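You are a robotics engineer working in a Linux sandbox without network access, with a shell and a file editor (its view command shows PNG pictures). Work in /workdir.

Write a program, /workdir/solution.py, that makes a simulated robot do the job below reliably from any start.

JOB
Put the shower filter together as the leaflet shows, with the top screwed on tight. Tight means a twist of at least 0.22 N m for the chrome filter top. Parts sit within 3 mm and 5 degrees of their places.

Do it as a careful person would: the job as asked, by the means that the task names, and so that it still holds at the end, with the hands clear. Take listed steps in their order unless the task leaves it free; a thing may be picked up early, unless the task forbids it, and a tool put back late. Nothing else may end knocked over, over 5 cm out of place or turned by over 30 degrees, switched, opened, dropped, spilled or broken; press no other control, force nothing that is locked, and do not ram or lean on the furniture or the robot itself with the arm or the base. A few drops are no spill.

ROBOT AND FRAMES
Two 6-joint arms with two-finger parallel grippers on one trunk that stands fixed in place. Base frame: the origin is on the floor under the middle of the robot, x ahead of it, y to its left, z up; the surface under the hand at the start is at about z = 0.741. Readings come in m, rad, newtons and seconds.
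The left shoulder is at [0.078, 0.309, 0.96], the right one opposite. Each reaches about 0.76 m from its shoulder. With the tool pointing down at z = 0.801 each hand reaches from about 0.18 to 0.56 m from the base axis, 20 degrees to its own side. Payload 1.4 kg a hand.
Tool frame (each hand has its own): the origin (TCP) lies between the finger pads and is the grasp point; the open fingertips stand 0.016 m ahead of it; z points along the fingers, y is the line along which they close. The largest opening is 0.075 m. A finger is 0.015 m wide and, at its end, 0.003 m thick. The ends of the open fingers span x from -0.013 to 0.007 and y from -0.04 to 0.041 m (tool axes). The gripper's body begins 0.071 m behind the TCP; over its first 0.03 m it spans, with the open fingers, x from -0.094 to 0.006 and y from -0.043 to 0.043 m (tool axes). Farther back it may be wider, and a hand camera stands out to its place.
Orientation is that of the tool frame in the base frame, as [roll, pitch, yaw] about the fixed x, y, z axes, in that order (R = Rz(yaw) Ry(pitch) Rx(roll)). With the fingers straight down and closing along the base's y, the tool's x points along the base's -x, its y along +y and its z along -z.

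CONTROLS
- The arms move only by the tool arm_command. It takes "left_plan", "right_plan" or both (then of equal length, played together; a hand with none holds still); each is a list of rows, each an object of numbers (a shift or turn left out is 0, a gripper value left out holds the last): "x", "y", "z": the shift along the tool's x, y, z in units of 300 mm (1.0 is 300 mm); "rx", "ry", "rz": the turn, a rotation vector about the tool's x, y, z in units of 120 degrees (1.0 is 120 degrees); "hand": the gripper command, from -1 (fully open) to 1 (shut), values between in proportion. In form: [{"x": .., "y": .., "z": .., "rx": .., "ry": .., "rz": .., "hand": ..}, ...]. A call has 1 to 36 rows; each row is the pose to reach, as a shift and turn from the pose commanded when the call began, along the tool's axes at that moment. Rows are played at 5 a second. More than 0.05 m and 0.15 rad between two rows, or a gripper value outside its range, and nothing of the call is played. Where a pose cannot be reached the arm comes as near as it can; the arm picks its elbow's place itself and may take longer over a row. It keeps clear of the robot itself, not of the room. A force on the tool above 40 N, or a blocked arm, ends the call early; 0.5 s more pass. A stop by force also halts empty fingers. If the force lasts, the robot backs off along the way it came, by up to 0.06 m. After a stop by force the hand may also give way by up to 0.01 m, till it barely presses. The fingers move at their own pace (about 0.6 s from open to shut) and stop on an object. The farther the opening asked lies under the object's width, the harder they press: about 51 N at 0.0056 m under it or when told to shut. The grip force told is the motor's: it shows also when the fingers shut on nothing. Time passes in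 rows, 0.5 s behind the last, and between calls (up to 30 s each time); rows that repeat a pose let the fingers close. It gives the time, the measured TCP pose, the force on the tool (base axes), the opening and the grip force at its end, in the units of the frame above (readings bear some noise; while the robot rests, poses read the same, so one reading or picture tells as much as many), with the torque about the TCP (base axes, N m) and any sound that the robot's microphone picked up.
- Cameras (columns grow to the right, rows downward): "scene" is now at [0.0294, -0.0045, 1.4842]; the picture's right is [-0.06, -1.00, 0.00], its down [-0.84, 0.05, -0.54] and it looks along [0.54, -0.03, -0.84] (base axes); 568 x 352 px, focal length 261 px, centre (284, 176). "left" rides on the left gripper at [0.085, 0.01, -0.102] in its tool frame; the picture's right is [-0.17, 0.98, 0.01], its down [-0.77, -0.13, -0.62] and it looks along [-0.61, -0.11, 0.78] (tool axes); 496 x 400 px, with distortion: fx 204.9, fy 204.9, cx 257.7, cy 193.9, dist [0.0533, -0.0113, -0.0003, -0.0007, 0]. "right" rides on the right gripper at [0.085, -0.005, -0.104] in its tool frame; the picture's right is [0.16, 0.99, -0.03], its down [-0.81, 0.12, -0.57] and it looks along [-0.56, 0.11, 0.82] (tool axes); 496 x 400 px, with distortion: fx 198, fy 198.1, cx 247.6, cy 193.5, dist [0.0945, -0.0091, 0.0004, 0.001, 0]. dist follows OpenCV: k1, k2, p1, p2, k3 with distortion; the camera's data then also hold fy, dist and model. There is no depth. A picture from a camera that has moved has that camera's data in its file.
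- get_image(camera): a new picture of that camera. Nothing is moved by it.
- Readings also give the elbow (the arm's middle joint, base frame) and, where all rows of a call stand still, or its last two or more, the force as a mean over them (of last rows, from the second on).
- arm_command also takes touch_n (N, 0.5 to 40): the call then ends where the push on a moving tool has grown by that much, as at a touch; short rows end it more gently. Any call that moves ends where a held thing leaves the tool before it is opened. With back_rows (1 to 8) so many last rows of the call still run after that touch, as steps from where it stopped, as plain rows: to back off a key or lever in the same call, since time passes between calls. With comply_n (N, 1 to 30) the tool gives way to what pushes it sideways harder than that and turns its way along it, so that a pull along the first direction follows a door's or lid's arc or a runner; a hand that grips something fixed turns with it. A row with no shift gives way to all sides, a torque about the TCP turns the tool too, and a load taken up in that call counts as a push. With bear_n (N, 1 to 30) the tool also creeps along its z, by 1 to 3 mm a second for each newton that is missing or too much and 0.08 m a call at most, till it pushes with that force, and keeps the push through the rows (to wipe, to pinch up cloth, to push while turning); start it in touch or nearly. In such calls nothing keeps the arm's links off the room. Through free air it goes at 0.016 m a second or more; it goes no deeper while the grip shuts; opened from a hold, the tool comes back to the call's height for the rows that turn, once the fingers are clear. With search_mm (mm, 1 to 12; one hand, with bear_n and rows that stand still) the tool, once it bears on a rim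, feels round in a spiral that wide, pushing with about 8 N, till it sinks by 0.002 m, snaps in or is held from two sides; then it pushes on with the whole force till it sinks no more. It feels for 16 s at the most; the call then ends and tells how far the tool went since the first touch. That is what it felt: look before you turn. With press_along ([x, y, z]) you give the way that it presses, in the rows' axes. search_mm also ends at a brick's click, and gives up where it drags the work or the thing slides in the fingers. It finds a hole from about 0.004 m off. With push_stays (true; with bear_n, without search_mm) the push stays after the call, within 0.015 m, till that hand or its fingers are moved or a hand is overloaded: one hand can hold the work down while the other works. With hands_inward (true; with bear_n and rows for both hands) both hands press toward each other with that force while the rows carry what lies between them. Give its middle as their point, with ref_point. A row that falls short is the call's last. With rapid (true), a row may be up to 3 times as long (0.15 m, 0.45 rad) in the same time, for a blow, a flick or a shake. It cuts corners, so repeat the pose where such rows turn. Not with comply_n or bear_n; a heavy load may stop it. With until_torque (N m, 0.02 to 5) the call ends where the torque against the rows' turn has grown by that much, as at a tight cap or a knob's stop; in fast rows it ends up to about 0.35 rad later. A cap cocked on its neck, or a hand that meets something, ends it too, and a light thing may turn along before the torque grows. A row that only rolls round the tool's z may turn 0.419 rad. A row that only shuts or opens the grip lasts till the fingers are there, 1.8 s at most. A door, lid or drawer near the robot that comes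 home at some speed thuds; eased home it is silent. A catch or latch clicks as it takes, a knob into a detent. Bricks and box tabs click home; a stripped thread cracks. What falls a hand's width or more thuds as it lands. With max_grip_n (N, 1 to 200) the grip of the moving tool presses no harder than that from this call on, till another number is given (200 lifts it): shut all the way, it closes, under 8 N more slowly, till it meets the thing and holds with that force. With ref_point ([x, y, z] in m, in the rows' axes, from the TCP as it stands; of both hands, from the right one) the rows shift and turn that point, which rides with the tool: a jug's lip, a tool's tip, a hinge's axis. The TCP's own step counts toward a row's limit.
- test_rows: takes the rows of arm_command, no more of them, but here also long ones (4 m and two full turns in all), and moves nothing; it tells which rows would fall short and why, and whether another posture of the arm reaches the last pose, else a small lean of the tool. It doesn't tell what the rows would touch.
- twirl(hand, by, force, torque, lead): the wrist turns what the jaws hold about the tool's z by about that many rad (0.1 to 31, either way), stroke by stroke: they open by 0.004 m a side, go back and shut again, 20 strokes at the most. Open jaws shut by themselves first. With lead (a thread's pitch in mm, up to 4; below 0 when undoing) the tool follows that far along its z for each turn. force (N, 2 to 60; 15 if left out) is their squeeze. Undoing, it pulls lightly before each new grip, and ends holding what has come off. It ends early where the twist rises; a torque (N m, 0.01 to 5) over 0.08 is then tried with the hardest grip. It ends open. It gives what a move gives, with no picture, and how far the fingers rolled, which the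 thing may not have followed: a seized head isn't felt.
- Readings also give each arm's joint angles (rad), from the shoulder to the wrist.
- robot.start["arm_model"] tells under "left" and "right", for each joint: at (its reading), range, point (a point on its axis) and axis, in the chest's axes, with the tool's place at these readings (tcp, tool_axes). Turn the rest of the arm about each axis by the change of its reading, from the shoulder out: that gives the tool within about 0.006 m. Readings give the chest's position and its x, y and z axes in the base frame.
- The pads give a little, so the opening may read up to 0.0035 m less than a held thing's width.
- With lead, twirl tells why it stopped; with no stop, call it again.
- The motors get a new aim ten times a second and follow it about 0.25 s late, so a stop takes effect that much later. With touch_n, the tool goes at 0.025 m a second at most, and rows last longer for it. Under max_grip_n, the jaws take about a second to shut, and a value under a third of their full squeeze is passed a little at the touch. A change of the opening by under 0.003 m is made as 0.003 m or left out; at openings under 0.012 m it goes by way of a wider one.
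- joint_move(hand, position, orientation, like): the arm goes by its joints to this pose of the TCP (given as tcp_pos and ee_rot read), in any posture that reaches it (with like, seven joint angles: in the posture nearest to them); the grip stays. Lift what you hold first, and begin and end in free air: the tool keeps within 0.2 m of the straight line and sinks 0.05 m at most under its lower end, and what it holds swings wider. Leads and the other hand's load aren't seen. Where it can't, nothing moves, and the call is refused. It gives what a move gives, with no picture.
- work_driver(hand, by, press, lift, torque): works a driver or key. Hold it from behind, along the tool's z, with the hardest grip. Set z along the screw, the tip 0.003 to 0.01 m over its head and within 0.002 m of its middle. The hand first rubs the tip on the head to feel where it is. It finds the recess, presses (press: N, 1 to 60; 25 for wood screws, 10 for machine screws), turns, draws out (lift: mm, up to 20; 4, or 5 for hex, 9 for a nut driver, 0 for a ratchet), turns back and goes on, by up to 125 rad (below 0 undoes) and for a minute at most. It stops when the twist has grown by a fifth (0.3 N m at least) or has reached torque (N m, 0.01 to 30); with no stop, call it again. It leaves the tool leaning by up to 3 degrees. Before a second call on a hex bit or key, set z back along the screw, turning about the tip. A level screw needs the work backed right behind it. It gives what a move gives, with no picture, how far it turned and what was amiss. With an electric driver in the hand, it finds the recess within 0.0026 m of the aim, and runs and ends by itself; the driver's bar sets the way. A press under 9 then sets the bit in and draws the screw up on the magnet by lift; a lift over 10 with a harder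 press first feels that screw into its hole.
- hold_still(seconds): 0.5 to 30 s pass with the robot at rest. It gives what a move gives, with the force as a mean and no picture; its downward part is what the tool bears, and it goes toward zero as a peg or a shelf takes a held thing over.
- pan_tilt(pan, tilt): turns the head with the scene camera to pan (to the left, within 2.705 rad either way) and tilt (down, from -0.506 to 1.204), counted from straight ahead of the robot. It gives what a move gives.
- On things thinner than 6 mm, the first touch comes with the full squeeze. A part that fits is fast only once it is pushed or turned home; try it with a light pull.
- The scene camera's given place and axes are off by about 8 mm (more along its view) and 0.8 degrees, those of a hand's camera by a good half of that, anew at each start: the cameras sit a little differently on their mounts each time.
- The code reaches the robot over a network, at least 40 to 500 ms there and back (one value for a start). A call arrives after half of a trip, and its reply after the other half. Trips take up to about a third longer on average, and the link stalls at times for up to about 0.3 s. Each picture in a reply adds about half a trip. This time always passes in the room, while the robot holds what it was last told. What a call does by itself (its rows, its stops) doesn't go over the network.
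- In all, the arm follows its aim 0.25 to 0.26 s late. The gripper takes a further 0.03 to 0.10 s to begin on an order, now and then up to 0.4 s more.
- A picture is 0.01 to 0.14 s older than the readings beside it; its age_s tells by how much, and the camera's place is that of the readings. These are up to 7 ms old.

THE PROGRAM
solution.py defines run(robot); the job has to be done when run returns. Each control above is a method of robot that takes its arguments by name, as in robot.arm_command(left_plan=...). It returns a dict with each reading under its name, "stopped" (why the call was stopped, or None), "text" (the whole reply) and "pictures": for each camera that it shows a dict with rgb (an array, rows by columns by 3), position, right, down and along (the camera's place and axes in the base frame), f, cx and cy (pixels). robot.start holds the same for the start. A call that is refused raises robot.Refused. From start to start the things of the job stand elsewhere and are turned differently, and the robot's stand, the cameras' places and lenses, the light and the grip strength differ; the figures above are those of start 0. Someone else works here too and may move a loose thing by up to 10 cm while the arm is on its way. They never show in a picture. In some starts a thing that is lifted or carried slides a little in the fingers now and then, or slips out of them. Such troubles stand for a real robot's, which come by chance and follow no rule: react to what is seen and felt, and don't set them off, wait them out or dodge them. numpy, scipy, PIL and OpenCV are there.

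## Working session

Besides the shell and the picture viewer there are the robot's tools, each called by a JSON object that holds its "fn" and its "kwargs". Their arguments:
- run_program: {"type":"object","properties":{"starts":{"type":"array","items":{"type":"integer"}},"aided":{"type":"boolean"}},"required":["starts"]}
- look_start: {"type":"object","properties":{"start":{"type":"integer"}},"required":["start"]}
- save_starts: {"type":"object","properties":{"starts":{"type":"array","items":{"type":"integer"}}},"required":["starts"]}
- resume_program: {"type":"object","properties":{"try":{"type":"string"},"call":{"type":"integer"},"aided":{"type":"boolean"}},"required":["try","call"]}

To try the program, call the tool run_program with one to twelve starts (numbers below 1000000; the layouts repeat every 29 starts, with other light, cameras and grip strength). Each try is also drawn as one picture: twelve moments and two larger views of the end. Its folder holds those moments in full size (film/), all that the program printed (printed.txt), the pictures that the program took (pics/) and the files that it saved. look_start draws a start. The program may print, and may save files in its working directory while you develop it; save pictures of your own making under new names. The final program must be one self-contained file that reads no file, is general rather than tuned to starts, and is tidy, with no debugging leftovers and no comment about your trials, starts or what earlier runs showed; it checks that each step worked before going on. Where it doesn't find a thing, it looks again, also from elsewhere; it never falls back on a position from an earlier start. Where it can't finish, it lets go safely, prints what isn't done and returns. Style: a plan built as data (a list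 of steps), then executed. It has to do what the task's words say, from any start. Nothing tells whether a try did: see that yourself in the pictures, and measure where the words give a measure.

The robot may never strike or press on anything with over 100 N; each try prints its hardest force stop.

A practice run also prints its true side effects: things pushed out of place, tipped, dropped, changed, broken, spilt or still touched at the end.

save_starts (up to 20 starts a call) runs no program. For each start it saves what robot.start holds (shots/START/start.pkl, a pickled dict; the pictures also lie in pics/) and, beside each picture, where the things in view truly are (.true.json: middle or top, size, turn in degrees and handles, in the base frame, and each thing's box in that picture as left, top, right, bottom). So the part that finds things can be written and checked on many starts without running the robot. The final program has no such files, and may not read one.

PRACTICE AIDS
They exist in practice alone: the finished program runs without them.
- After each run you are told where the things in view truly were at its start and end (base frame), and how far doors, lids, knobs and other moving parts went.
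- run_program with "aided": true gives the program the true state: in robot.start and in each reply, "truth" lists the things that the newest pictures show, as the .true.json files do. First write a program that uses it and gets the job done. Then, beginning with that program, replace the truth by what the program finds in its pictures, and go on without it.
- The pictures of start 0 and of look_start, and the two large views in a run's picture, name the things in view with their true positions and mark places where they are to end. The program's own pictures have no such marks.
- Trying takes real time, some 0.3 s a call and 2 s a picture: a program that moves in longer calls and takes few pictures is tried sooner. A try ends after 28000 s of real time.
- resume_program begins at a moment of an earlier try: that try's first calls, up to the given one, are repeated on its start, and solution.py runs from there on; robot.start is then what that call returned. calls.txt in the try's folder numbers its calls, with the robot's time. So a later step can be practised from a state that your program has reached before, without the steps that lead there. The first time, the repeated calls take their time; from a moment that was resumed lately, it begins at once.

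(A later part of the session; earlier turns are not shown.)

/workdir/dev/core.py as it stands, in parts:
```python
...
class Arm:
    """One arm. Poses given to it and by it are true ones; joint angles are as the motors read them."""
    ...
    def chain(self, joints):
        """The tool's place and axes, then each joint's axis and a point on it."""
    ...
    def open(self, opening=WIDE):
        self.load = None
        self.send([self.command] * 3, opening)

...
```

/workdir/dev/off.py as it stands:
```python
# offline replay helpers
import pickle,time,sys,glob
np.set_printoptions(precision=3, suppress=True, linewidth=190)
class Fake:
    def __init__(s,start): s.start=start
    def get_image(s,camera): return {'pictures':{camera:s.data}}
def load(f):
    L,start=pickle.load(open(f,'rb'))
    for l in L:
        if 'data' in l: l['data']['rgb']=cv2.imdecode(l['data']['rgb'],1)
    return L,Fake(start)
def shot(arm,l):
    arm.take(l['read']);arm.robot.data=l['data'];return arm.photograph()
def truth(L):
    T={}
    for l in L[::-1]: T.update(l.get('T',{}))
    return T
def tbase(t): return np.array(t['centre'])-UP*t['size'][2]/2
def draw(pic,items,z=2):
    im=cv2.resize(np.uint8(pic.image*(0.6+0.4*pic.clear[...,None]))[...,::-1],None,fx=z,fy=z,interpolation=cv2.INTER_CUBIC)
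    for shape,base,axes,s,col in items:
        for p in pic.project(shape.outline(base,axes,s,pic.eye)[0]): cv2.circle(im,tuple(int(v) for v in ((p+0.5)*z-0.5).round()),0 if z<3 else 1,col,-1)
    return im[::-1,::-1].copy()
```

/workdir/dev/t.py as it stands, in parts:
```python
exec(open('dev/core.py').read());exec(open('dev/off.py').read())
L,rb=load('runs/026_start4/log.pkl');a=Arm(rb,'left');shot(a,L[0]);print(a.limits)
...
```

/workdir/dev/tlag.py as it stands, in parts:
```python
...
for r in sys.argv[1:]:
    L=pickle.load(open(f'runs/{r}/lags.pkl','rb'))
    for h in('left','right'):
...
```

```bash
cd /workdir; grep STEP runs/028_start8/trace.txt | awk '{print $1,$(NF-2),$NF}' | tr '\n' ';'; echo; for s in 8 9; do awk '/STEP run the top/,0' runs/028_start$s/trace.txt | cut -c1-150 | head -36; done
```

```text
0 0 0;6 5 4;8 6 5;25 60 73;46 88 97;85 143 156;123 203 221;159 256 281;200 314 345;261 403 441;292 451 492;393 627 980;395 630 990;
292 STEP run the top down its thread clock 451 real 492
292 stroke
294 look r sta121 s1.019
296 reach [-0.2 -0.2 -0.1] [-0.6 -0.9 -6.]
297 look r sta100 s1.019
298 reach [0.1 -1. -0.8] [-0.5 -1.8 -6.7]
299 reach [0.3 -0.7 0.2] [-0.3 -2.4 -6.6]
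301 shut 60.0 56.5
303 q6 1.47 lag 12 tq 0.00 [3.3, -3.0, 19.8] 60.0
306 q6 -1.37 lag -11 tq -0.06 [0.2, 0.3, -0.3] 75.0
306 stroked True top[0. 0. 94.] t0 y-20.0 foo[325. 3. 733.] t0 y-122.0
306 stroke
307 look r sta102 s1.019
310 reach [-0.3 -1.4 -1.8] [2.6 1.6 4.9]
312 shut 59.8 56.7
314 q6 1.48 lag 16 tq 0.04 [4.0, -3.7, 20.1] 59.6
317 q6 -1.37 lag -11 tq -0.03 [1.8, 1.1, -1.2] 74.6
317 stroked True top[0. 0. 93.] t0 y155.0 foo[325. 3. 733.] t0 y-122.0
317 stroke
318 look r sta103 s1.019
320 reach [-0.3 0.3 0.3] [0.9 0.4 4.7]
322 shut 59.6 56.1
324 q6 1.47 lag 22 tq 0.05 [4.3, -1.7, 21.0] 59.6
327 q6 -1.37 lag -9 tq -0.05 [3.2, 3.4, 0.5] 74.6
327 stroked True top[0. 0. 92.] t0 y-31.0 foo[322. 3. 733.] t0 y-128.0
327 stroke
328 look r sta107 s1.019
329 reach [-0.7 0.3 -1.] [0.3 0.7 3.9]
331 shut 60.0 57.5
333 q6 1.48 lag 11 tq 0.02 [3.1, -3.1, 20.5] 59.9
336 q6 -1.37 lag -8 tq -0.03 [-0.1, 0.7, -0.5] 74.9
336 stroked True top[0. 0. 91.] t0 y146.0 foo[322. 3. 733.] t0 y-130.0
336 stroke
337 look r sta102 s1.019
340 reach [1. 1. 0.2] [3.7 3. 4.7]
342 shut 60.1 57.3
313 STEP run the top down its thread clock 455 real 499
313 stroke
315 look r sta113 s0.953
317 reach [-0.2 0.3 1.] [-1.7 -0.2 -4.7]
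318 look r sta110 s0.953
319 reach [-0.5 -1.6 -1.4] [-2.1 -1.6 -6.]
320 reach [0.9 0.1 0.2] [-1.4 -1.5 -5.8]
322 shut 55.7 57.5
324 q6 1.46 lag 15 tq -0.01 [3.6, -4.7, 20.4] 55.7
327 q6 -1.37 lag -8 tq -0.00 [2.7, 3.5, 0.0] 74.7
327 stroked True top[0. 0. 87.] t0 y129.0 foo[333. -4. 746.] t0 y-130.0
327 stroke
328 look r sta107 s0.953
331 reach [0.2 -0.4 -0.6] [2.1 2.5 6.2]
333 shut 55.8 58.2
335 q6 1.46 lag 16 tq 0.02 [3.9, -1.7, 18.2] 55.8
338 q6 -1.38 lag -10 tq -0.04 [2.0, 3.0, 0.1] 75.0
338 stroked True top[0. 0. 86.] t0 y-55.0 foo[333. -4. 746.] t0 y-130.0
338 stroke
339 look r sta103 s0.953
342 reach [0.3 0. 0.2] [-0.7 1.7 3.8]
344 shut 56.2 58.2
346 q6 1.47 lag 22 tq 0.05 [3.8, -3.4, 19.5] 56.2
349 q6 -1.38 lag -10 tq -0.03 [2.2, 3.0, 0.6] 75.0
349 stroked True top[0. 0. 85.] t0 y122.0 foo[324. -3. 746.] t0 y-147.0
349 stroke
350 look r sta109 s0.953
352 reach [-0.1 -0.3 0.2] [-0.7 1.4 5.2]
354 shut 56.0 57.8
356 q6 1.47 lag 18 tq 0.01 [3.1, -2.1, 18.8] 55.8
359 q6 -1.37 lag -11 tq -0.02 [2.0, 2.2, -0.6] 74.9
359 stroked True top[0. 0. 85.] t0 y-62.0 foo[320. -2. 746.] t0 y-154.0
359 stroke
360 look r sta109 s0.953
363 reach [0.1 -0.1 -0.7] [-0.2 1.6 2.]
365 shut 55.8 58.2
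```

```bash
cd /workdir && for s in 8 9 2; do awk '/STEP run the top/,0' runs/028_start$s/trace.txt | grep -E "q6 1|q6 0|stroked|SETB|MOVED" | cut -c1-150 | head -17 | tail -$([ $s = 2 ] && echo 17 || echo 9); echo; done; python3 dev/show.py c=4 s=400 028_8 307 328 337 348 359 028_9 339 350 360
```

```text
344 q6 1.47 lag 18 tq -0.01 [3.7, -3.5, 20.9] 60.2
347 stroked True top[0. 0. 90.] t0 y-38.0 foo[318. 4. 733.] t0 y-136.0
354 q6 1.47 lag 22 tq 0.11 [0.4, 0.1, 18.2] 60.0
357 stroked True top[0. 0. 89.] t0 y139.0 foo[316. 5. 733.] t0 y-139.0
362 SETBACK the foot is no longer where it was foo[288. 14. 733.] t0 y157.0
374 SETBACK a pose is out of reach
378 MOVED foot [0.288, 0.014, 0.787] [0.269, -0.012, 0.787] t 0
378 SETBACK the foot is no longer where it was foo[269. -12. 733.] t0 y172.0
385 MOVED foot [0.264, -0.015, 0.787] [0.272, -0.005, 0.792] t 14

367 q6 1.48 lag 14 tq -0.01 [3.6, -3.8, 20.2] 55.8
370 stroked True top[0. 0. 84.] t0 y113.0 foo[312. 1. 746.] t0 y-171.0
377 q6 1.46 lag 23 tq 0.02 [0.2, -1.6, 16.4] 56.2
380 stroked True top[0. 0. 83.] t0 y-70.0 foo[307. 4. 746.] t0 y178.0
382 SETBACK the foot is no longer where it was foo[275. 12. 746.] t0 y92.0
395 q6 1.43 lag 34 tq 0.07 [0.7, -1.0, 20.2] 56.0
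398 stroked True top[0. 0. 83.] t0 y108.0 foo[275. 12. 746.] t0 y92.0
400 SETBACK the foot is no longer where it was foo[237. 6. 746.] t0 y-90.0
413 SETBACK a pose is out of reach

507 q6 1.46 lag 13 tq 0.01 [4.3, -2.6, 21.6] 55.5
510 stroked True top[0. 0. 86.] t0 y165.0 foo[314. -10. 738.] t0 y-158.0
519 q6 1.47 lag 12 tq 0.00 [3.9, -2.8, 19.0] 55.5
522 stroked True top[0. 0. 86.] t0 y-19.0 foo[314. -10. 738.] t0 y-159.0
529 q6 1.46 lag 18 tq 0.02 [4.8, -2.8, 19.2] 55.5
532 stroked True top[0. 0. 85.] t0 y157.0 foo[312. -10. 738.] t0 y-162.0
539 q6 1.45 lag 18 tq 0.01 [3.0, -2.6, 20.0] 55.3
542 stroked True top[0. 0. 84.] t0 y-27.0 foo[311. -10. 738.] t0 y-163.0
551 q6 1.47 lag 23 tq -0.01 [2.4, -2.4, 19.7] 55.0
554 stroked True top[0. 0. 83.] t0 y148.0 foo[303. -6. 738.] t0 y180.0
556 SETBACK the foot is no longer where it was foo[281. -4. 738.] t0 y136.0
567 SETBACK a pose is out of reach
571 MOVED foot [0.281, -0.004, 0.788] [0.262, -0.027, 0.788] t 0
571 SETBACK the foot is no longer where it was foo[262. -27. 738.] t0 y134.0
578 MOVED foot [0.259, -0.031, 0.788] [0.267, -0.022, 0.791] t 14
578 SETBACK the foot is no longer where it was foo[267. -22. 736.] t14 y137.0
581 SETBACK a pose is out of reach
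```

View /workdir/view/a.png

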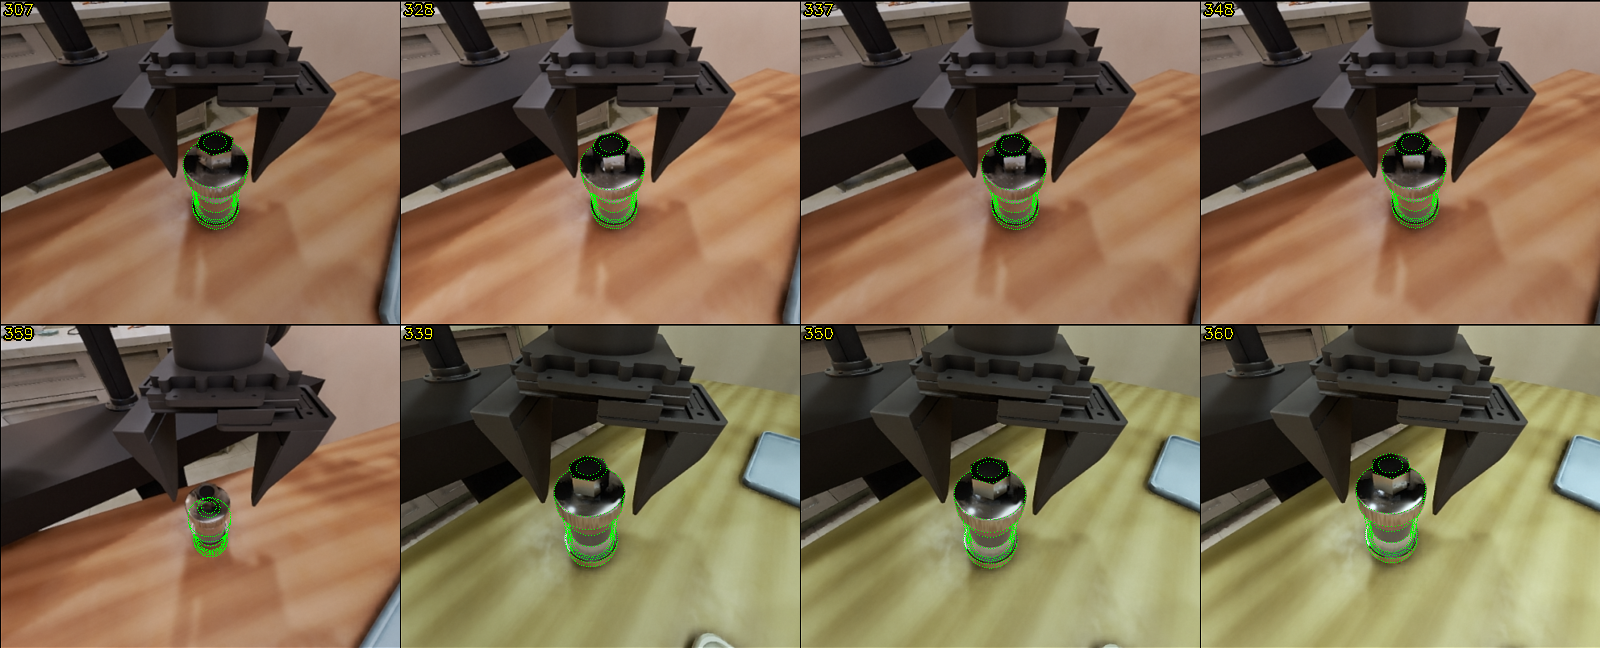

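```bash
cd /workdir && cat > dev/tp.py <<'E'
# tp.py run first last : measured and commanded TCP
exec(open('dev/core.py').read());exec(open('dev/off.py').read());np.set_printoptions(precision=1)
r='runs/'+sys.argv[1].replace('_','_start');rb=Fake(pickle.load(open('runs/028_start8/log.pkl','rb'))[1]);A={h:Arm(rb,h) for h in('left','right')}
for n,h,Q,q,lev,ld in pickle.load(open(r+'/lags.pkl','rb')):
    if int(sys.argv[2])<=n<=int(sys.argv[3]):
        a=A[h];p,R=a.chain(q)[:2];c,Rc=a.chain(Q[-1])[:2];print(n,h[0],len(Q),'at',p*1000,'cmd',(c-p)*1000,'z',R[:2,2]*57.3,'lag',((Q[-1]-q)*1000).round().astype(int),'q6 %.2f'%q[5])
E
python3 dev/tp.py 028_8 336 374; python3 dev/tp.py 028_9 370 382
```

```text
336 r 11 at [313.4   9.1 838.5] cmd [0.2 1.  3.7] z [-3.8  3.4] lag [  3 -12   5  -3   5  -8] q6 -1.37
338 r 3 at [307.4  12.2 841.5] cmd [1.9 1.5 4.2] z [-1.6  2.5] lag [  2  -7  -4   2  10 -11] q6 -1.48
339 r 2 at [307.7  12.  841.3] cmd [3.1 2.3 4.6] z [-1.6  2.5] lag [  1  -3 -13   7  10 -11] q6 -1.48
340 r 2 at [308.1  12.  841.5] cmd [3.9 3.2 4.8] z [-1.6  2.5] lag [  1   1 -20   9  10 -11] q6 -1.48
341 r 5 at [309.2  12.  842.2] cmd [2.8 3.2 4.1] z [-1.5  2.5] lag [  2   0 -16   6   8  -4] q6 -1.49
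342 r 2 at [309.2  12.  842.2] cmd [2.8 3.2 4.1] z [-1.5  2.5] lag [  2   0 -16   6   8  -4] q6 -1.49
343 r 9 at [307.6  12.2 838.8] cmd [-28.1 -22.9 -44.9] z [-2.2  2.5] lag [  0  87  57   6 -63   2] q6 -1.49
344 r 13 at [312.4  10.3 841.1] cmd [-32.9 -21.  -47.2] z [-2.9  4.1] lag [20 98 60 11  3 18] q6 1.47
345 r 9 at [314.2  10.1 844. ] cmd [-1.8  0.2 -2.9] z [-2.6  4.4] lag [ 3  7  1 -1  0 -1] q6 1.47
346 r 3 at [313.9  10.4 843.9] cmd [-1.5 -0.1 -2.8] z [-2.6  4.4] lag [ 2  6  2 -2  0 -2] q6 1.47
347 r 11 at [312.3   9.2 837.8] cmd [0.1 1.1 3.3] z [-3.6  3.5] lag [  3 -18  15 -14   3 -10] q6 -1.37
349 r 3 at [311.9  16.9 841.5] cmd [-0.5 -0.   4.2] z [-1.5  2.5] lag [  4 -18  13  -5   8 -12] q6 -1.49
350 r 2 at [308.1  14.1 840.8] cmd [-0.2  0.1  4.3] z [-1.7  2.2] lag [  4 -21  17 -11   8  -7] q6 -1.49
351 r 5 at [307.4  13.7 841.3] cmd [0.5 0.5 3.8] z [-1.5  2.4] lag [  3 -13   7  -3   7  -9] q6 -1.49
352 r 2 at [307.4  13.7 841.3] cmd [0.5 0.5 3.8] z [-1.5  2.4] lag [  3 -13   7  -3   7  -9] q6 -1.49
353 r 9 at [305.6  13.5 837.5] cmd [-27.8 -22.7 -44.5] z [-2.1  2.3] lag [  0  86  57   4 -64   2] q6 -1.49
354 r 13 at [289.2  21.6 841. ] cmd [-11.4 -30.8 -48. ] z [-7.8  6.2] lag [ 0 88 55 -9 89 22] q6 1.47
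355 r 9 at [288.8  22.9 844.3] cmd [ 0.4 -1.3 -3.3] z [-7.9  6.8] lag [ 0  8 -1 -1  9 -1] q6 1.47
356 r 3 at [289.1  22.7 844.3] cmd [ 0.1 -1.1 -3.3] z [-7.9  6.8] lag [ 1  7  0 -1  9  0] q6 1.47
357 r 11 at [289.1  20.6 837.4] cmd [0.1 1.  3.6] z [-8.2  6. ] lag [  3 -12   3   0   4 -13] q6 -1.37
358 r 8 at [307.2  12.9 897.1] cmd [0.4 0.7 3.1] z [-1.7  2.4] lag [  5 -13   9  -9  10  -5] q6 -1.49
360 r 8 at [294.3  17.6 859.4] cmd [-1.8 -1.8 -4.8] z [-1.1  3.5] lag [ 6 11  5 -2 10  9] q6 -1.47
361 r 2 at [292.2  16.4 857.1] cmd [-1.1 -2.1 -2.9] z [-1.3  3.2] lag [ 4  5  7 -2 11  8] q6 -1.47
363 r 2 at [292.6  16.  857.1] cmd [-0.9  0.2 -0.2] z [-1.3  3.2] lag [3 0 0 0 2 4] q6 -1.47
364 r 3 at [292.6  15.9 857.1] cmd [-0.9  0.3 -0.2] z [-1.3  3.2] lag [3 1 0 0 2 4] q6 -1.47
365 r 6 at [276.6  21.4 893.3] cmd [1.3 0.9 6.6] z [-2.1  2. ] lag [  3 -18   1   0  10 -10] q6 -1.49
367 r 7 at [278.1  24.7 861.5] cmd [ 0.1 -2.5 -5.8] z [-1.4  3.3] lag [  1   8  15 -13  10  -8] q6 -1.49
368 r 2 at [277.8  22.8 859.1] cmd [ 0.6 -2.6 -4.8] z [-1.4  3.1] lag [  0   4  16 -14  10  -8] q6 -1.49
370 r 3 at [278.1  22.9 846.6] cmd [ 0.8 -3.3 -5.8] z [-1.3  3.3] lag [ -2   8  13 -12   9  -8] q6 -1.49
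371 r 2 at [278.2  21.9 838.9] cmd [ 1.4 -3.1 -4.8] z [-1.5  3.1] lag [ -2   5  15 -15  11  -7] q6 -1.49
372 r 5 at [279.2  22.2 838.3] cmd [ 0.4 -3.4 -4.2] z [-1.2  3.3] lag [-2  6 10 -5  8 -5] q6 -1.50
373 r 2 at [279.2  22.2 838.3] cmd [ 0.4 -3.4 -4.2] z [-1.2  3.3] lag [-2  6 10 -5  8 -5] q6 -1.50
370 r 11 at [307.1   6.4 844.5] cmd [-0.3  0.8  2.7] z [-3.9  1.2] lag [  1 -15  11  -7  -3 -17] q6 -1.36
372 r 3 at [305.6  10.6 848.1] cmd [-0.3  1.2  4. ] z [-0.7  0.1] lag [  5 -16   9  -6   7 -10] q6 -1.49
373 r 2 at [305.8  10.9 850.1] cmd [-0.5  0.5  3.7] z [-0.6  0.3] lag [  5 -13   7  -1   7 -10] q6 -1.49
374 r 5 at [305.5  10.2 850.1] cmd [-0.2  1.2  3.7] z [-0.6  0.1] lag [  5 -13   6  -5   6  -4] q6 -1.49
375 r 2 at [305.5  10.2 850.1] cmd [-0.2  1.2  3.7] z [-0.6  0.1] lag [  5 -13   6  -5   6  -4] q6 -1.49
376 r 8 at [303.5  10.  847.3] cmd [-26.4 -18.2 -45.7] z [-1.2  0.1] lag [  0  90  52  -5 -76  -4] q6 -1.49
377 r 13 at [280.8  15.4 846.1] cmd [ -3.5 -23.6 -44.5] z [-8.6  3.2] lag [ -1  83  47 -34  86  23] q6 1.46
378 r 8 at [279.8  16.9 848.6] cmd [ 1.  -1.5 -2.5] z [-8.9  3.7] lag [-1  4  1 -2  9 -1] q6 1.46
379 r 3 at [280.4  16.  848.2] cmd [ 0.4 -0.6 -2.1] z [-8.8  3.3] lag [ 0  2  4 -6  5 -1] q6 1.46
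380 r 11 at [282.6  14.1 843.1] cmd [-2.   1.3  3. ] z [-8.7  2.5] lag [  4 -17  13  -8  -4  -9] q6 -1.37
381 r 8 at [305.2   9.4 906.4] cmd [0.2 0.6 2.8] z [-0.4 -0.1] lag [  1 -13   8  -8   1  -4] q6 -1.51
```

```bash
cd /workdir && wc -l src/*.py && cat src/a_head.py src/b_parts.py src/e_arm.py
```

```text
   72 src/a_head.py
   83 src/b_parts.py
  154 src/c_picture.py
   35 src/d_leaflet.py
  286 src/e_arm.py
  185 src/f_world.py
  427 src/g_job.py
   42 src/h_run.py
 1284 total
"""Put the shower filter together as the leaflet shows and screw its top on tight.

The head camera reads the order of the cartridges from the leaflet. The hand cameras find the parts
by their outlines, and each sighting also refines a model of how the arms differ from their readings.
The foot is stood where both hands reach it and the parts are threaded on under the camera's eye.
The top is run down on the table, then tightened while the other hand holds the foot.
"""
import itertools
from contextlib import suppress
from dataclasses import dataclass, replace

import cv2
import numpy as np
from scipy.linalg import block_diag
from scipy.spatial.transform import Rotation

MM = 0.001
UP = np.array([0.0, 0.0, 1.0])
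UPRIGHT = np.eye(3)
NOMINAL_TABLE = 0.741


class Setback(Exception):
    """A step did not work out; it may be tried again."""


# ---------------------------------------------------------------- geometry

def unit(v):
    return v / np.maximum(np.linalg.norm(v, axis=-1, keepdims=True), 1e-12)


def length(v):
    return np.linalg.norm(v, axis=-1)


def turn(vector):
    return cv2.Rodrigues(np.array(vector, float))[0]


def turn_vector(matrix):
    return Rotation.from_matrix(matrix).as_rotvec()


def frame(axes):
    """The rotation nearest to three rounded axes."""
    u, _, v = np.linalg.svd(np.array(axes, float).T)
    return u @ v


def levelling(axis):
    """The rotation vector that stands this axis upright."""
    return unit(np.cross(axis, UP)) * np.arccos(np.clip(axis[2], -1, 1))


def tool_axes(heading, lean=0.0, roll=0.0):
    """Fingers down, leaning toward the heading and closing across it, then rolled."""
    return turn(heading * UP) @ turn([0, -lean, 0]) @ np.diag([-1.0, 1.0, -1.0]) @ turn(roll * UP)


def circle(count):
    angle = np.arange(count) * 2 * np.pi / count
    return np.c_[np.cos(angle), np.sin(angle), np.zeros(count)]


def patch(radius, step, first=UPRIGHT[0], second=UPRIGHT[1]):
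    """A square grid of shifts in the plane of two directions."""
    ticks = step * np.arange(-np.ceil(radius / step), np.ceil(radius / step) + 1)
    a, b = np.meshgrid(ticks, ticks)
    return a.reshape(-1, 1) * first + b.reshape(-1, 1) * second


# ---------------------------------------------------------------- the parts

@dataclass
class Shape:
    """A round body, in mm at nominal size, with its base at height 0."""
    rings: list   # edges: (radius, height)
    walls: list   # cylinders seen in silhouette: (radius, bottom, top)
    solids: list  # tubes that hide what is behind them: (bore, radius, bottom, top)

    @property
    def radius(self):
        return max(r for r, _ in self.rings)

    @property
    def height(self):
        return max(z for _, z in self.rings)

    def carrying(self, other, level):
        return Shape(self.rings + [(r, z + level) for r, z in other.rings],
                     self.walls + [(r, a + level, b + level) for r, a, b in other.walls],
                     self.solids + [(i, r, a + level, b + level) for i, r, a, b in other.solids])

    def outline(self, base, axes, scale, eye, gap=2.5):
        """Points and tangents of the edges that show from the eye."""
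        eye = (eye - base) @ axes / (scale * MM)
        points, tangents = [], []
        for radius, z in self.rings:
            around = circle(max(12, int(2 * np.pi * radius / gap)))
            points.append(radius * around + z * UP)
            tangents.append(np.cross(UP, around))
        for (radius, bottom, top), side in itertools.product(self.walls, (1, -1)):
            angle = np.arctan2(eye[1], eye[0]) + side * np.arccos(min(1, radius / length(eye[:2])))
            z = np.arange(bottom + gap / 2, top, gap)[:, None]
            points.append(radius * turn(angle * UP)[:, 0] + z * UP)
            tangents.append(np.ones_like(z) * side * UP)
        points, tangents = np.vstack(points), np.vstack(tangents)
        ray, shown = eye - points, np.ones(len(points), bool)
        closest = -(points * ray)[:, :2].sum(1) / length(ray[:, :2]) ** 2
        for bore, radius, bottom, top in self.solids:
            enter, leave = np.sort((np.array([[bottom + 0.3], [top - 0.3]]) - points[:, 2]) / ray[:, 2], 0).clip(0)
            off_axis = [length((points + t[:, None] * ray)[:, :2]) for t in (closest.clip(enter, leave), enter, leave)]
            shown &= (leave <= enter) | (off_axis[0] > radius - 0.3) | (np.maximum(*off_axis[1:]) < bore)
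        return base + points[shown] @ axes.T * scale * MM, tangents[shown] @ axes.T


@dataclass
class Part:
    shape: Shape
    width: float       # between the fingers, mm
    fingertips: float  # their height over the part's base, mm
    squeeze: float     # N
    crispness: float   # how well its outline scores when it is in plain view
    mark: tuple = ()   # a ring of one colour on it: radius, height, shares of white
    tint: float = 0    # of clear plastic: the share of red that it takes out of what lies behind it

    def colourless(self):
        return replace(self, mark=(), tint=0)


def cartridge(colour):
    shape = Shape([(22.2, 21.3), (6.3, 21.3), (22.2, 0)], [(22.2, 0, 21.3)], [(0, 22.2, 0, 21.3)])
    return Part(shape, 44.4, 7, 14, 0.68, (14, 21.3, colour))


PARTS = {  # the plainest first: what has been found is kept out of the later searches
    "washer": Part(Shape([(26, 4.8), (6.6, 4.8), (26, 0)], [], [(0, 26, 0, 4.8)]),
                   52.2, -4.5, 4, 0.68, (15, 4.8, (0.16, 0.35, 0.68))),
    "mineral": cartridge((0.8, 0.45, 0.2)),
    "carbon": cartridge((0.16, 0.16, 0.16)),
    "cotton": cartridge((1, 1, 0.98)),
    "foot": Part(Shape([(30, 28), (30, 17), (4.7, 104), (5.5, 92)], [(30, 17, 28), (5.5, 26, 103)],
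                       [(27.5, 30, 17, 28), (0, 30, 17, 20), (0, 5.5, 20, 103)]), 11, 62, 40, 0.48),
    "top": Part(Shape([(9.25, 39), (14, 39), (29.2, 17), (29.5, 0)], [(29.5, 0, 17)],
                      [(0, 29.2, 0, 17), (0, 20, 17, 22), (0, 13.8, 17, 39)]),
                59, 5, 25, 0.45, (5, 39, (0.11, 0.11, 0.11))),
    "shell": Part(Shape([(26.5, 66), (24, 66), (26.5, 0), (24, 0)], [(26.5, 0, 66), (24, 0, 66)], []),
                  52.5, 18, 25, 0.27, tint=0.15),
}
CARTRIDGES = ("mineral", "cotton", "carbon")
CUP_FLOOR, CUP_RIM, ROD_TIP = 20.0, 28.0, 104.0  # mm over the foot's base
TOP_LOOSE, TOP_HOME = 92.0, 85.5                 # the top's base at the thread's start and end


# ---------------------------------------------------------------- the arms

JOINTS = [0, 1, 3, 4, 5, 6]                             # the third of the seven readings is no joint
JOINT_MARGIN = np.array([0.05, 0.05, 0.25, 0.05, 0.05, 0.05])
JOINT_STIFFNESS = np.array([80.0, 80, 80, 10, 10, 10])  # N m / rad
JOINT_FRICTION = np.array([3, 18, 11, 7, 5, 5]) / 1000  # rad that a joint stays behind its command
WIDE = 0.075

# How an arm differs from its readings: joint offsets, shift of its base, sag of four joints, seat of its camera.
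OFFSETS, SHIFT, SAG, MOUNT = slice(0, 6), slice(6, 9), slice(9, 13), slice(13, 19)
FLAW_GUESS = np.r_[np.zeros(9), -0.035, 0.06, -0.07, -0.07, np.zeros(6)]
FLAW_DOUBT = np.r_[0.02, 0.03, 0.03, 0.05, 0.05, 0.06, [0.012] * 3, 0.02, [0.05] * 3, [0.0007] * 3, [0.004] * 3]
USUAL_LEVERS = np.array([-0.42, -0.22, 0, 0])

# One finger's outline as its camera sees it (tool axes, y from the pad), and the samples on each stretch of it.
FINGER = MM * np.array([[9.1, 20.2, -49.3], [8.1, 6.5, -14.1], [7.2, 2.3, 12.9], [7.2, 0, 14.2],
                        [-4.8, 0, 15.1], [-21.6, 0, -6.2], [-42.1, 0, -38.8]])
FINGER_SAMPLES = (12, 8, 2, 5, 8, 8)
FINGER_ROOT = MM * np.array([[9, 27, -64], [9, 30, -90], [-60, 0, -70]])
JAW_MIDDLE = MM * np.array([0, 0.6, 0])
FINGERTIPS = MM * np.array([1, 0.6, 14.7])
PALM = MM * np.array(list(itertools.product((-94, -60, -25, 9), (-60, -30, 0, 30, 60), (-65, -110))), float)
CAMERA_BOX = MM * np.array(list(itertools.product((-24, 0, 24), (-24, 0, 24), (3, -22))), float)


def both_fingers(points, opening):
    return [(points + [0, opening / 2, 0]) * [1, side, 1] + JAW_MIDDLE for side in (1, -1)]


def finger_outlines(opening):
    points, tangents = [], []
    for side, corners in zip((1, -1), both_fingers(FINGER, opening)):
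        for a, b, count in zip(corners, corners[1:], FINGER_SAMPLES):
            points.append(a + (np.arange(count)[:, None] + 0.5) / count * (b - a))
            tangents.append(np.tile(side * unit(b - a), (count, 1)))
    return np.vstack(points), np.vstack(tangents)


class Load:
    """A part in the fingers, with its pose in the tool's axes."""

    def __init__(self, name, width, *poses):
        self.name, self.width = name, width
        self.squash = 1.0  # its size in the grip, as a share of its own
        self.merit = 1.0   # how well it has lately matched its pictures
        self.note(*poses)

    def note(self, base, axes, place, tool):
        self.base, self.axes = (base - place) @ tool, tool.T @ axes

    def pose(self, place, tool):
        return place + tool @ self.base, tool @ self.axes


class Arm:
    """One arm. Poses given to it and by it are true ones; joint angles are as the motors read them."""

    def __init__(self, robot, hand):
        self.robot, self.hand = robot, hand
        self.side = 1 if hand == "left" else -1
        model, chest = robot.start["arm_model"][hand], np.array(robot.start["chest position"])
        self.zero = np.array(model["at"])[JOINTS]
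        self.limits = np.array(model["range"])[JOINTS].T + [JOINT_MARGIN, -JOINT_MARGIN]
        self.pivots = np.array(model["point"])[JOINTS] + chest
        self.hinges = unit(np.array(model["axis"])[JOINTS])
        self.zero_pose = np.array(model["tcp"]) + chest, frame(model["tool_axes"])
        self.flaws = FLAW_GUESS.copy()
        self.play = np.zeros(6)  # what the latest picture shows of the joints beyond those flaws
        self.told_mount = self.mount = self.white = None
        self.trim = np.zeros(3)  # what is added to a command against the joints' friction
        self.load = None
        self.take(robot.start)
        self.command = self.chain(self.joints)[:2]

    def take(self, reply):
        pose = reply[self.hand + "_tcp_pos"], Rotation.from_euler("xyz", reply[self.hand + "_ee_rot"]).as_matrix()
        self.joints = self.solve(*pose, np.array(reply[self.hand + "_joint angles"])[JOINTS], free=True)[0]
        self.opening = reply[self.hand + "_opening"]
        self.torque = np.array(reply[self.hand + "_torque"])

    # kinematics

    def chain(self, joints):
        """The tool's place and axes, then each joint's axis and a point on it."""
        rotation, shift, hinges, pivots = np.eye(3), np.zeros(3), [], []
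        for hinge, pivot, angle in zip(self.hinges, self.pivots, joints - self.zero):
            hinges.append(rotation @ hinge)
            pivots.append(rotation @ pivot + shift)
            rotation = rotation @ turn(hinge * angle)
            shift = pivots[-1] - rotation @ pivot
        return rotation @ self.zero_pose[0] + shift, rotation @ self.zero_pose[1], np.array(hinges), np.array(pivots)

    def levers(self, joints):
        """How far the tool rises for each radian of each joint."""
        place, _, hinges, pivots = self.chain(joints)
        return np.cross(hinges, place - pivots)[:, 2]

    def solve(self, place, axes, joints, free=False):
        """The joint angles nearest to a pose, and whether they reach it."""
        for _ in range(40):
            at, facing, hinges, pivots = self.chain(joints)
            error = np.r_[place - at, 0.2 * turn_vector(axes @ facing.T)]
            if length(error) < 1e-5:
                break
            slope = np.c_[np.cross(hinges, at - pivots), 0.2 * hinges]
            step = np.linalg.solve(slope @ slope.T + 1e-4 * np.eye(6), slope @ error)
            joints = joints + step * min(1, 0.4 / abs(step).max())
            joints = joints if free else joints.clip(*self.limits)
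        return joints, length(error) < 0.3 * MM

    def sag_levers(self, joints):
        return self.levers(joints)[1:5] - USUAL_LEVERS

    def misreading(self, joints):
        return self.flaws[OFFSETS] + self.play + np.r_[0, self.flaws[SAG] * self.sag_levers(joints), 0]

    def true_chain(self, joints):
        place, axes, hinges, pivots = self.chain(joints + self.misreading(joints))
        return place + self.flaws[SHIFT], axes, hinges, pivots + self.flaws[SHIFT]

    def pose(self):
        return self.true_chain(self.joints)[:2]

    def heading(self, place):
        """The direction in which this arm stretches out to a place."""
        x, y, _ = place - self.pivots[0]
        return np.arctan2(y, x)

    def posture(self, place, axes):
        """The readings nearest to a true pose, and whether they reach it."""
        joints = self.solve(place, axes, np.array([self.heading(place), 0.6, 1.5, 0.5, 1.57, 0]))[0]
        for _ in range(3):
            read, true = self.chain(joints), self.true_chain(joints)
            joints, reached = self.solve(read[0] + place - true[0], axes @ true[1].T @ read[1], joints)
        return joints, reached

    def camera(self, place, axes):
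        shift, twist = self.flaws[MOUNT].reshape(2, 3)
        return place + axes @ (turn(twist) @ self.mount[0] + shift), axes @ turn(twist) @ self.mount[1]

    def hull(self, opening):
        """Points on the fingers, the palm and the camera, in tool axes."""
        return np.vstack([finger_outlines(opening)[0], *both_fingers(FINGER_ROOT, opening), PALM,
                          self.mount[0] + CAMERA_BOX @ self.mount[1].T])

    # seeing

    def photograph(self):
        """A picture from the hand, placed where the camera truly is."""
        picture = Picture(self.robot.get_image(camera=self.hand)["pictures"][self.hand])
        if self.mount is None:
            self.white = picture.white
            self.find_mount(picture)
        picture.white = self.white
        axes = picture.axes @ self.told_mount[1].T
        self.joints = self.solve(picture.eye - axes @ self.told_mount[0], axes, self.joints, free=True)[0]
        picture.eye, picture.axes = self.camera(*self.pose())
        self.hide_in(picture)
        return picture

    def hide_in(self, picture):
        place, axes = self.pose()
        for piece in (FINGER[1:], np.vstack([FINGER[[0, 1, -1]], FINGER_ROOT])):
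            for finger in both_fingers(piece, self.opening):
                picture.hide(place + finger @ axes.T)
        picture.hide(place + PALM @ axes.T)

    def find_mount(self, picture):
        """Measure how the camera sits on the hand from the outline of the open fingers."""
        place, axes = self.chain(self.joints)[:2]
        self.told_mount = (picture.eye - place) @ axes, axes.T @ picture.axes
        points, tangents = finger_outlines(self.opening)
        move = picture.fit_points(place + points @ axes.T, tangents @ axes.T, picture.eye,
                                  np.diag(np.repeat([0.008, 0.016], 3)), (12, 8, 4, 2, 1.5, 1.5), -np.ones(3) / 3)[0]
        back = turn(-move[3:])
        self.mount = (picture.eye - back @ move[:3] - place) @ axes, axes.T @ back @ picture.axes

    # moving

    def send(self, poses, opening=None, **options):
        """Play poses, given as the motors read them."""
        for first in range(0, len(poses), 36):
            rows, (origin, facing) = [], self.command
            for place, axes in poses[first:first + 36]:
                values = np.r_[(place - origin) @ facing / 0.3, turn_vector(facing.T @ axes) / np.radians(120)]
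                rows.append(dict(zip(("x", "y", "z", "rx", "ry", "rz"), values.tolist())))
                if opening is not None:
                    rows[-1]["hand"] = float(np.clip(1 - 2 * opening / WIDE, -1, 1))
            reply = self.robot.arm_command(**{self.hand + "_plan": rows}, **options)
            self.take(reply)
            stopped = reply["stopped"] or "out of reach" in reply["text"] and "a pose is out of reach"
            self.command = self.chain(self.joints)[:2] if stopped else (place, axes)
            if self.load and self.opening < self.load.width - 6 * MM:
                stopped, self.load = f"the {self.load.name} slipped out of the fingers", None
            if stopped:
                raise Setback(stopped)

    def follow(self, postures, pace=0.025, rest=1):
        """Go through postures, at most pace metres a row."""
        poses, (origin, facing) = [], self.command
        for joints in postures:
            place, axes = self.chain(joints)[:2]
            twist = turn_vector(facing.T @ axes)
            rows = int(max(length(place - origin) / pace, length(twist) / 0.14)) + 1
            poses += [(origin + (place - origin) * k / rows, facing @ turn(twist * k / rows)) for k in range(1, rows + 1)]
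            origin, facing = place, axes
        self.send(poses + poses[-1:] * rest)

    def move(self, place, axes, pace=0.01):
        self.follow([self.posture(place + self.trim, axes)[0]], pace)

    def reach(self, place, axes, within=1.5 * MM, tries=1, pace=0.008):
        """Move to a pose, taking up what the soft joints fall short by; gives what is still missing."""
        for _ in range(tries):
            self.move(place, axes, pace)
            missing = place - self.pose()[0]
            self.trim = (self.trim + 0.85 * missing).clip(-0.016, 0.016)
            if (abs(missing) < within).all():
                break
        return missing

    def swoop(self, place, axes):
        """Come down to a pose from above and aside, so that friction holds each joint back the same way each time."""
        aside = turn(self.heading(place) * UP)[:, 1]
        path = [(30, 12), (30, 12), (22, 7), (15, 2.5), (7.5, 0), (0, 0)]
        path = [place + self.trim + (up * UP + out * aside) * MM for up, out in path]
        self.follow([self.posture(point, axes)[0] for point in path], pace=0.02)

    def sink(self, depth, pace):
        """Go on straight down from the commanded pose."""
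        place, axes = self.true_chain(self.joints + self.lag())[:2]
        self.follow([self.posture(place - depth * UP, axes)[0]], pace)

    def rise(self, height):
        """Go straight up, with each joint's friction taken up first."""
        place, axes = self.pose()
        goal = self.posture(place + height * UP, axes)[0]
        lead = JOINT_FRICTION * ((goal - self.joints) / 0.005).clip(-1, 1)
        self.follow([self.joints + lead, goal + lead], pace=0.008)

    def bearing(self, joints, force):
        """The posture to command for the tool to stay in this one and press straight down with a force."""
        return joints - force * self.levers(joints) / JOINT_STIFFNESS

    def lag(self):
        """How far each joint is behind its command."""
        return self.solve(*self.command, self.joints, free=True)[0] - self.joints

    def roll(self, angle, rest=0):
        """Turn the tool about its z; gives the torque that it then exerts."""
        place, axes = self.command
        shares = np.r_[np.linspace(0, 1, 2 + int(abs(angle) / 0.3))[1:], [1] * rest]
        self.send([(place, axes @ turn(angle * share * UP)) for share in shares])
        return -self.torque @ axes[:, 2]

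    def relax(self):
        """Stop pressing on whatever the hand bears on."""
        with suppress(Setback):
            self.follow([self.joints], pace=0.008)

    def open(self, opening=WIDE):
        self.load = None
        self.send([self.command] * 3, opening)

    def shut(self, squeeze):
        self.send([self.command] * 5, 0, max_grip_n=squeeze)
        for _ in range(4):
            before = self.opening
            self.send([self.command] * 2)
            if abs(self.opening - before) < 0.4 * MM:
                break

    def rest_pose(self):
        return np.array([0.27, self.side * 0.42, 0.97]), tool_axes(self.side * 0.5, 0.15)

    def reset(self):
        """Go to the rest pose by the joints, which also makes the commanded pose known."""
        place, axes = self.rest_pose()
        try:
            self.take(self.robot.joint_move(hand=self.hand, position=place.tolist(),
                                            orientation=Rotation.from_matrix(axes).as_euler("xyz").tolist()))
            self.command = place, axes
        except self.robot.Refused:
            self.move(place, axes, pace=0.025)
```

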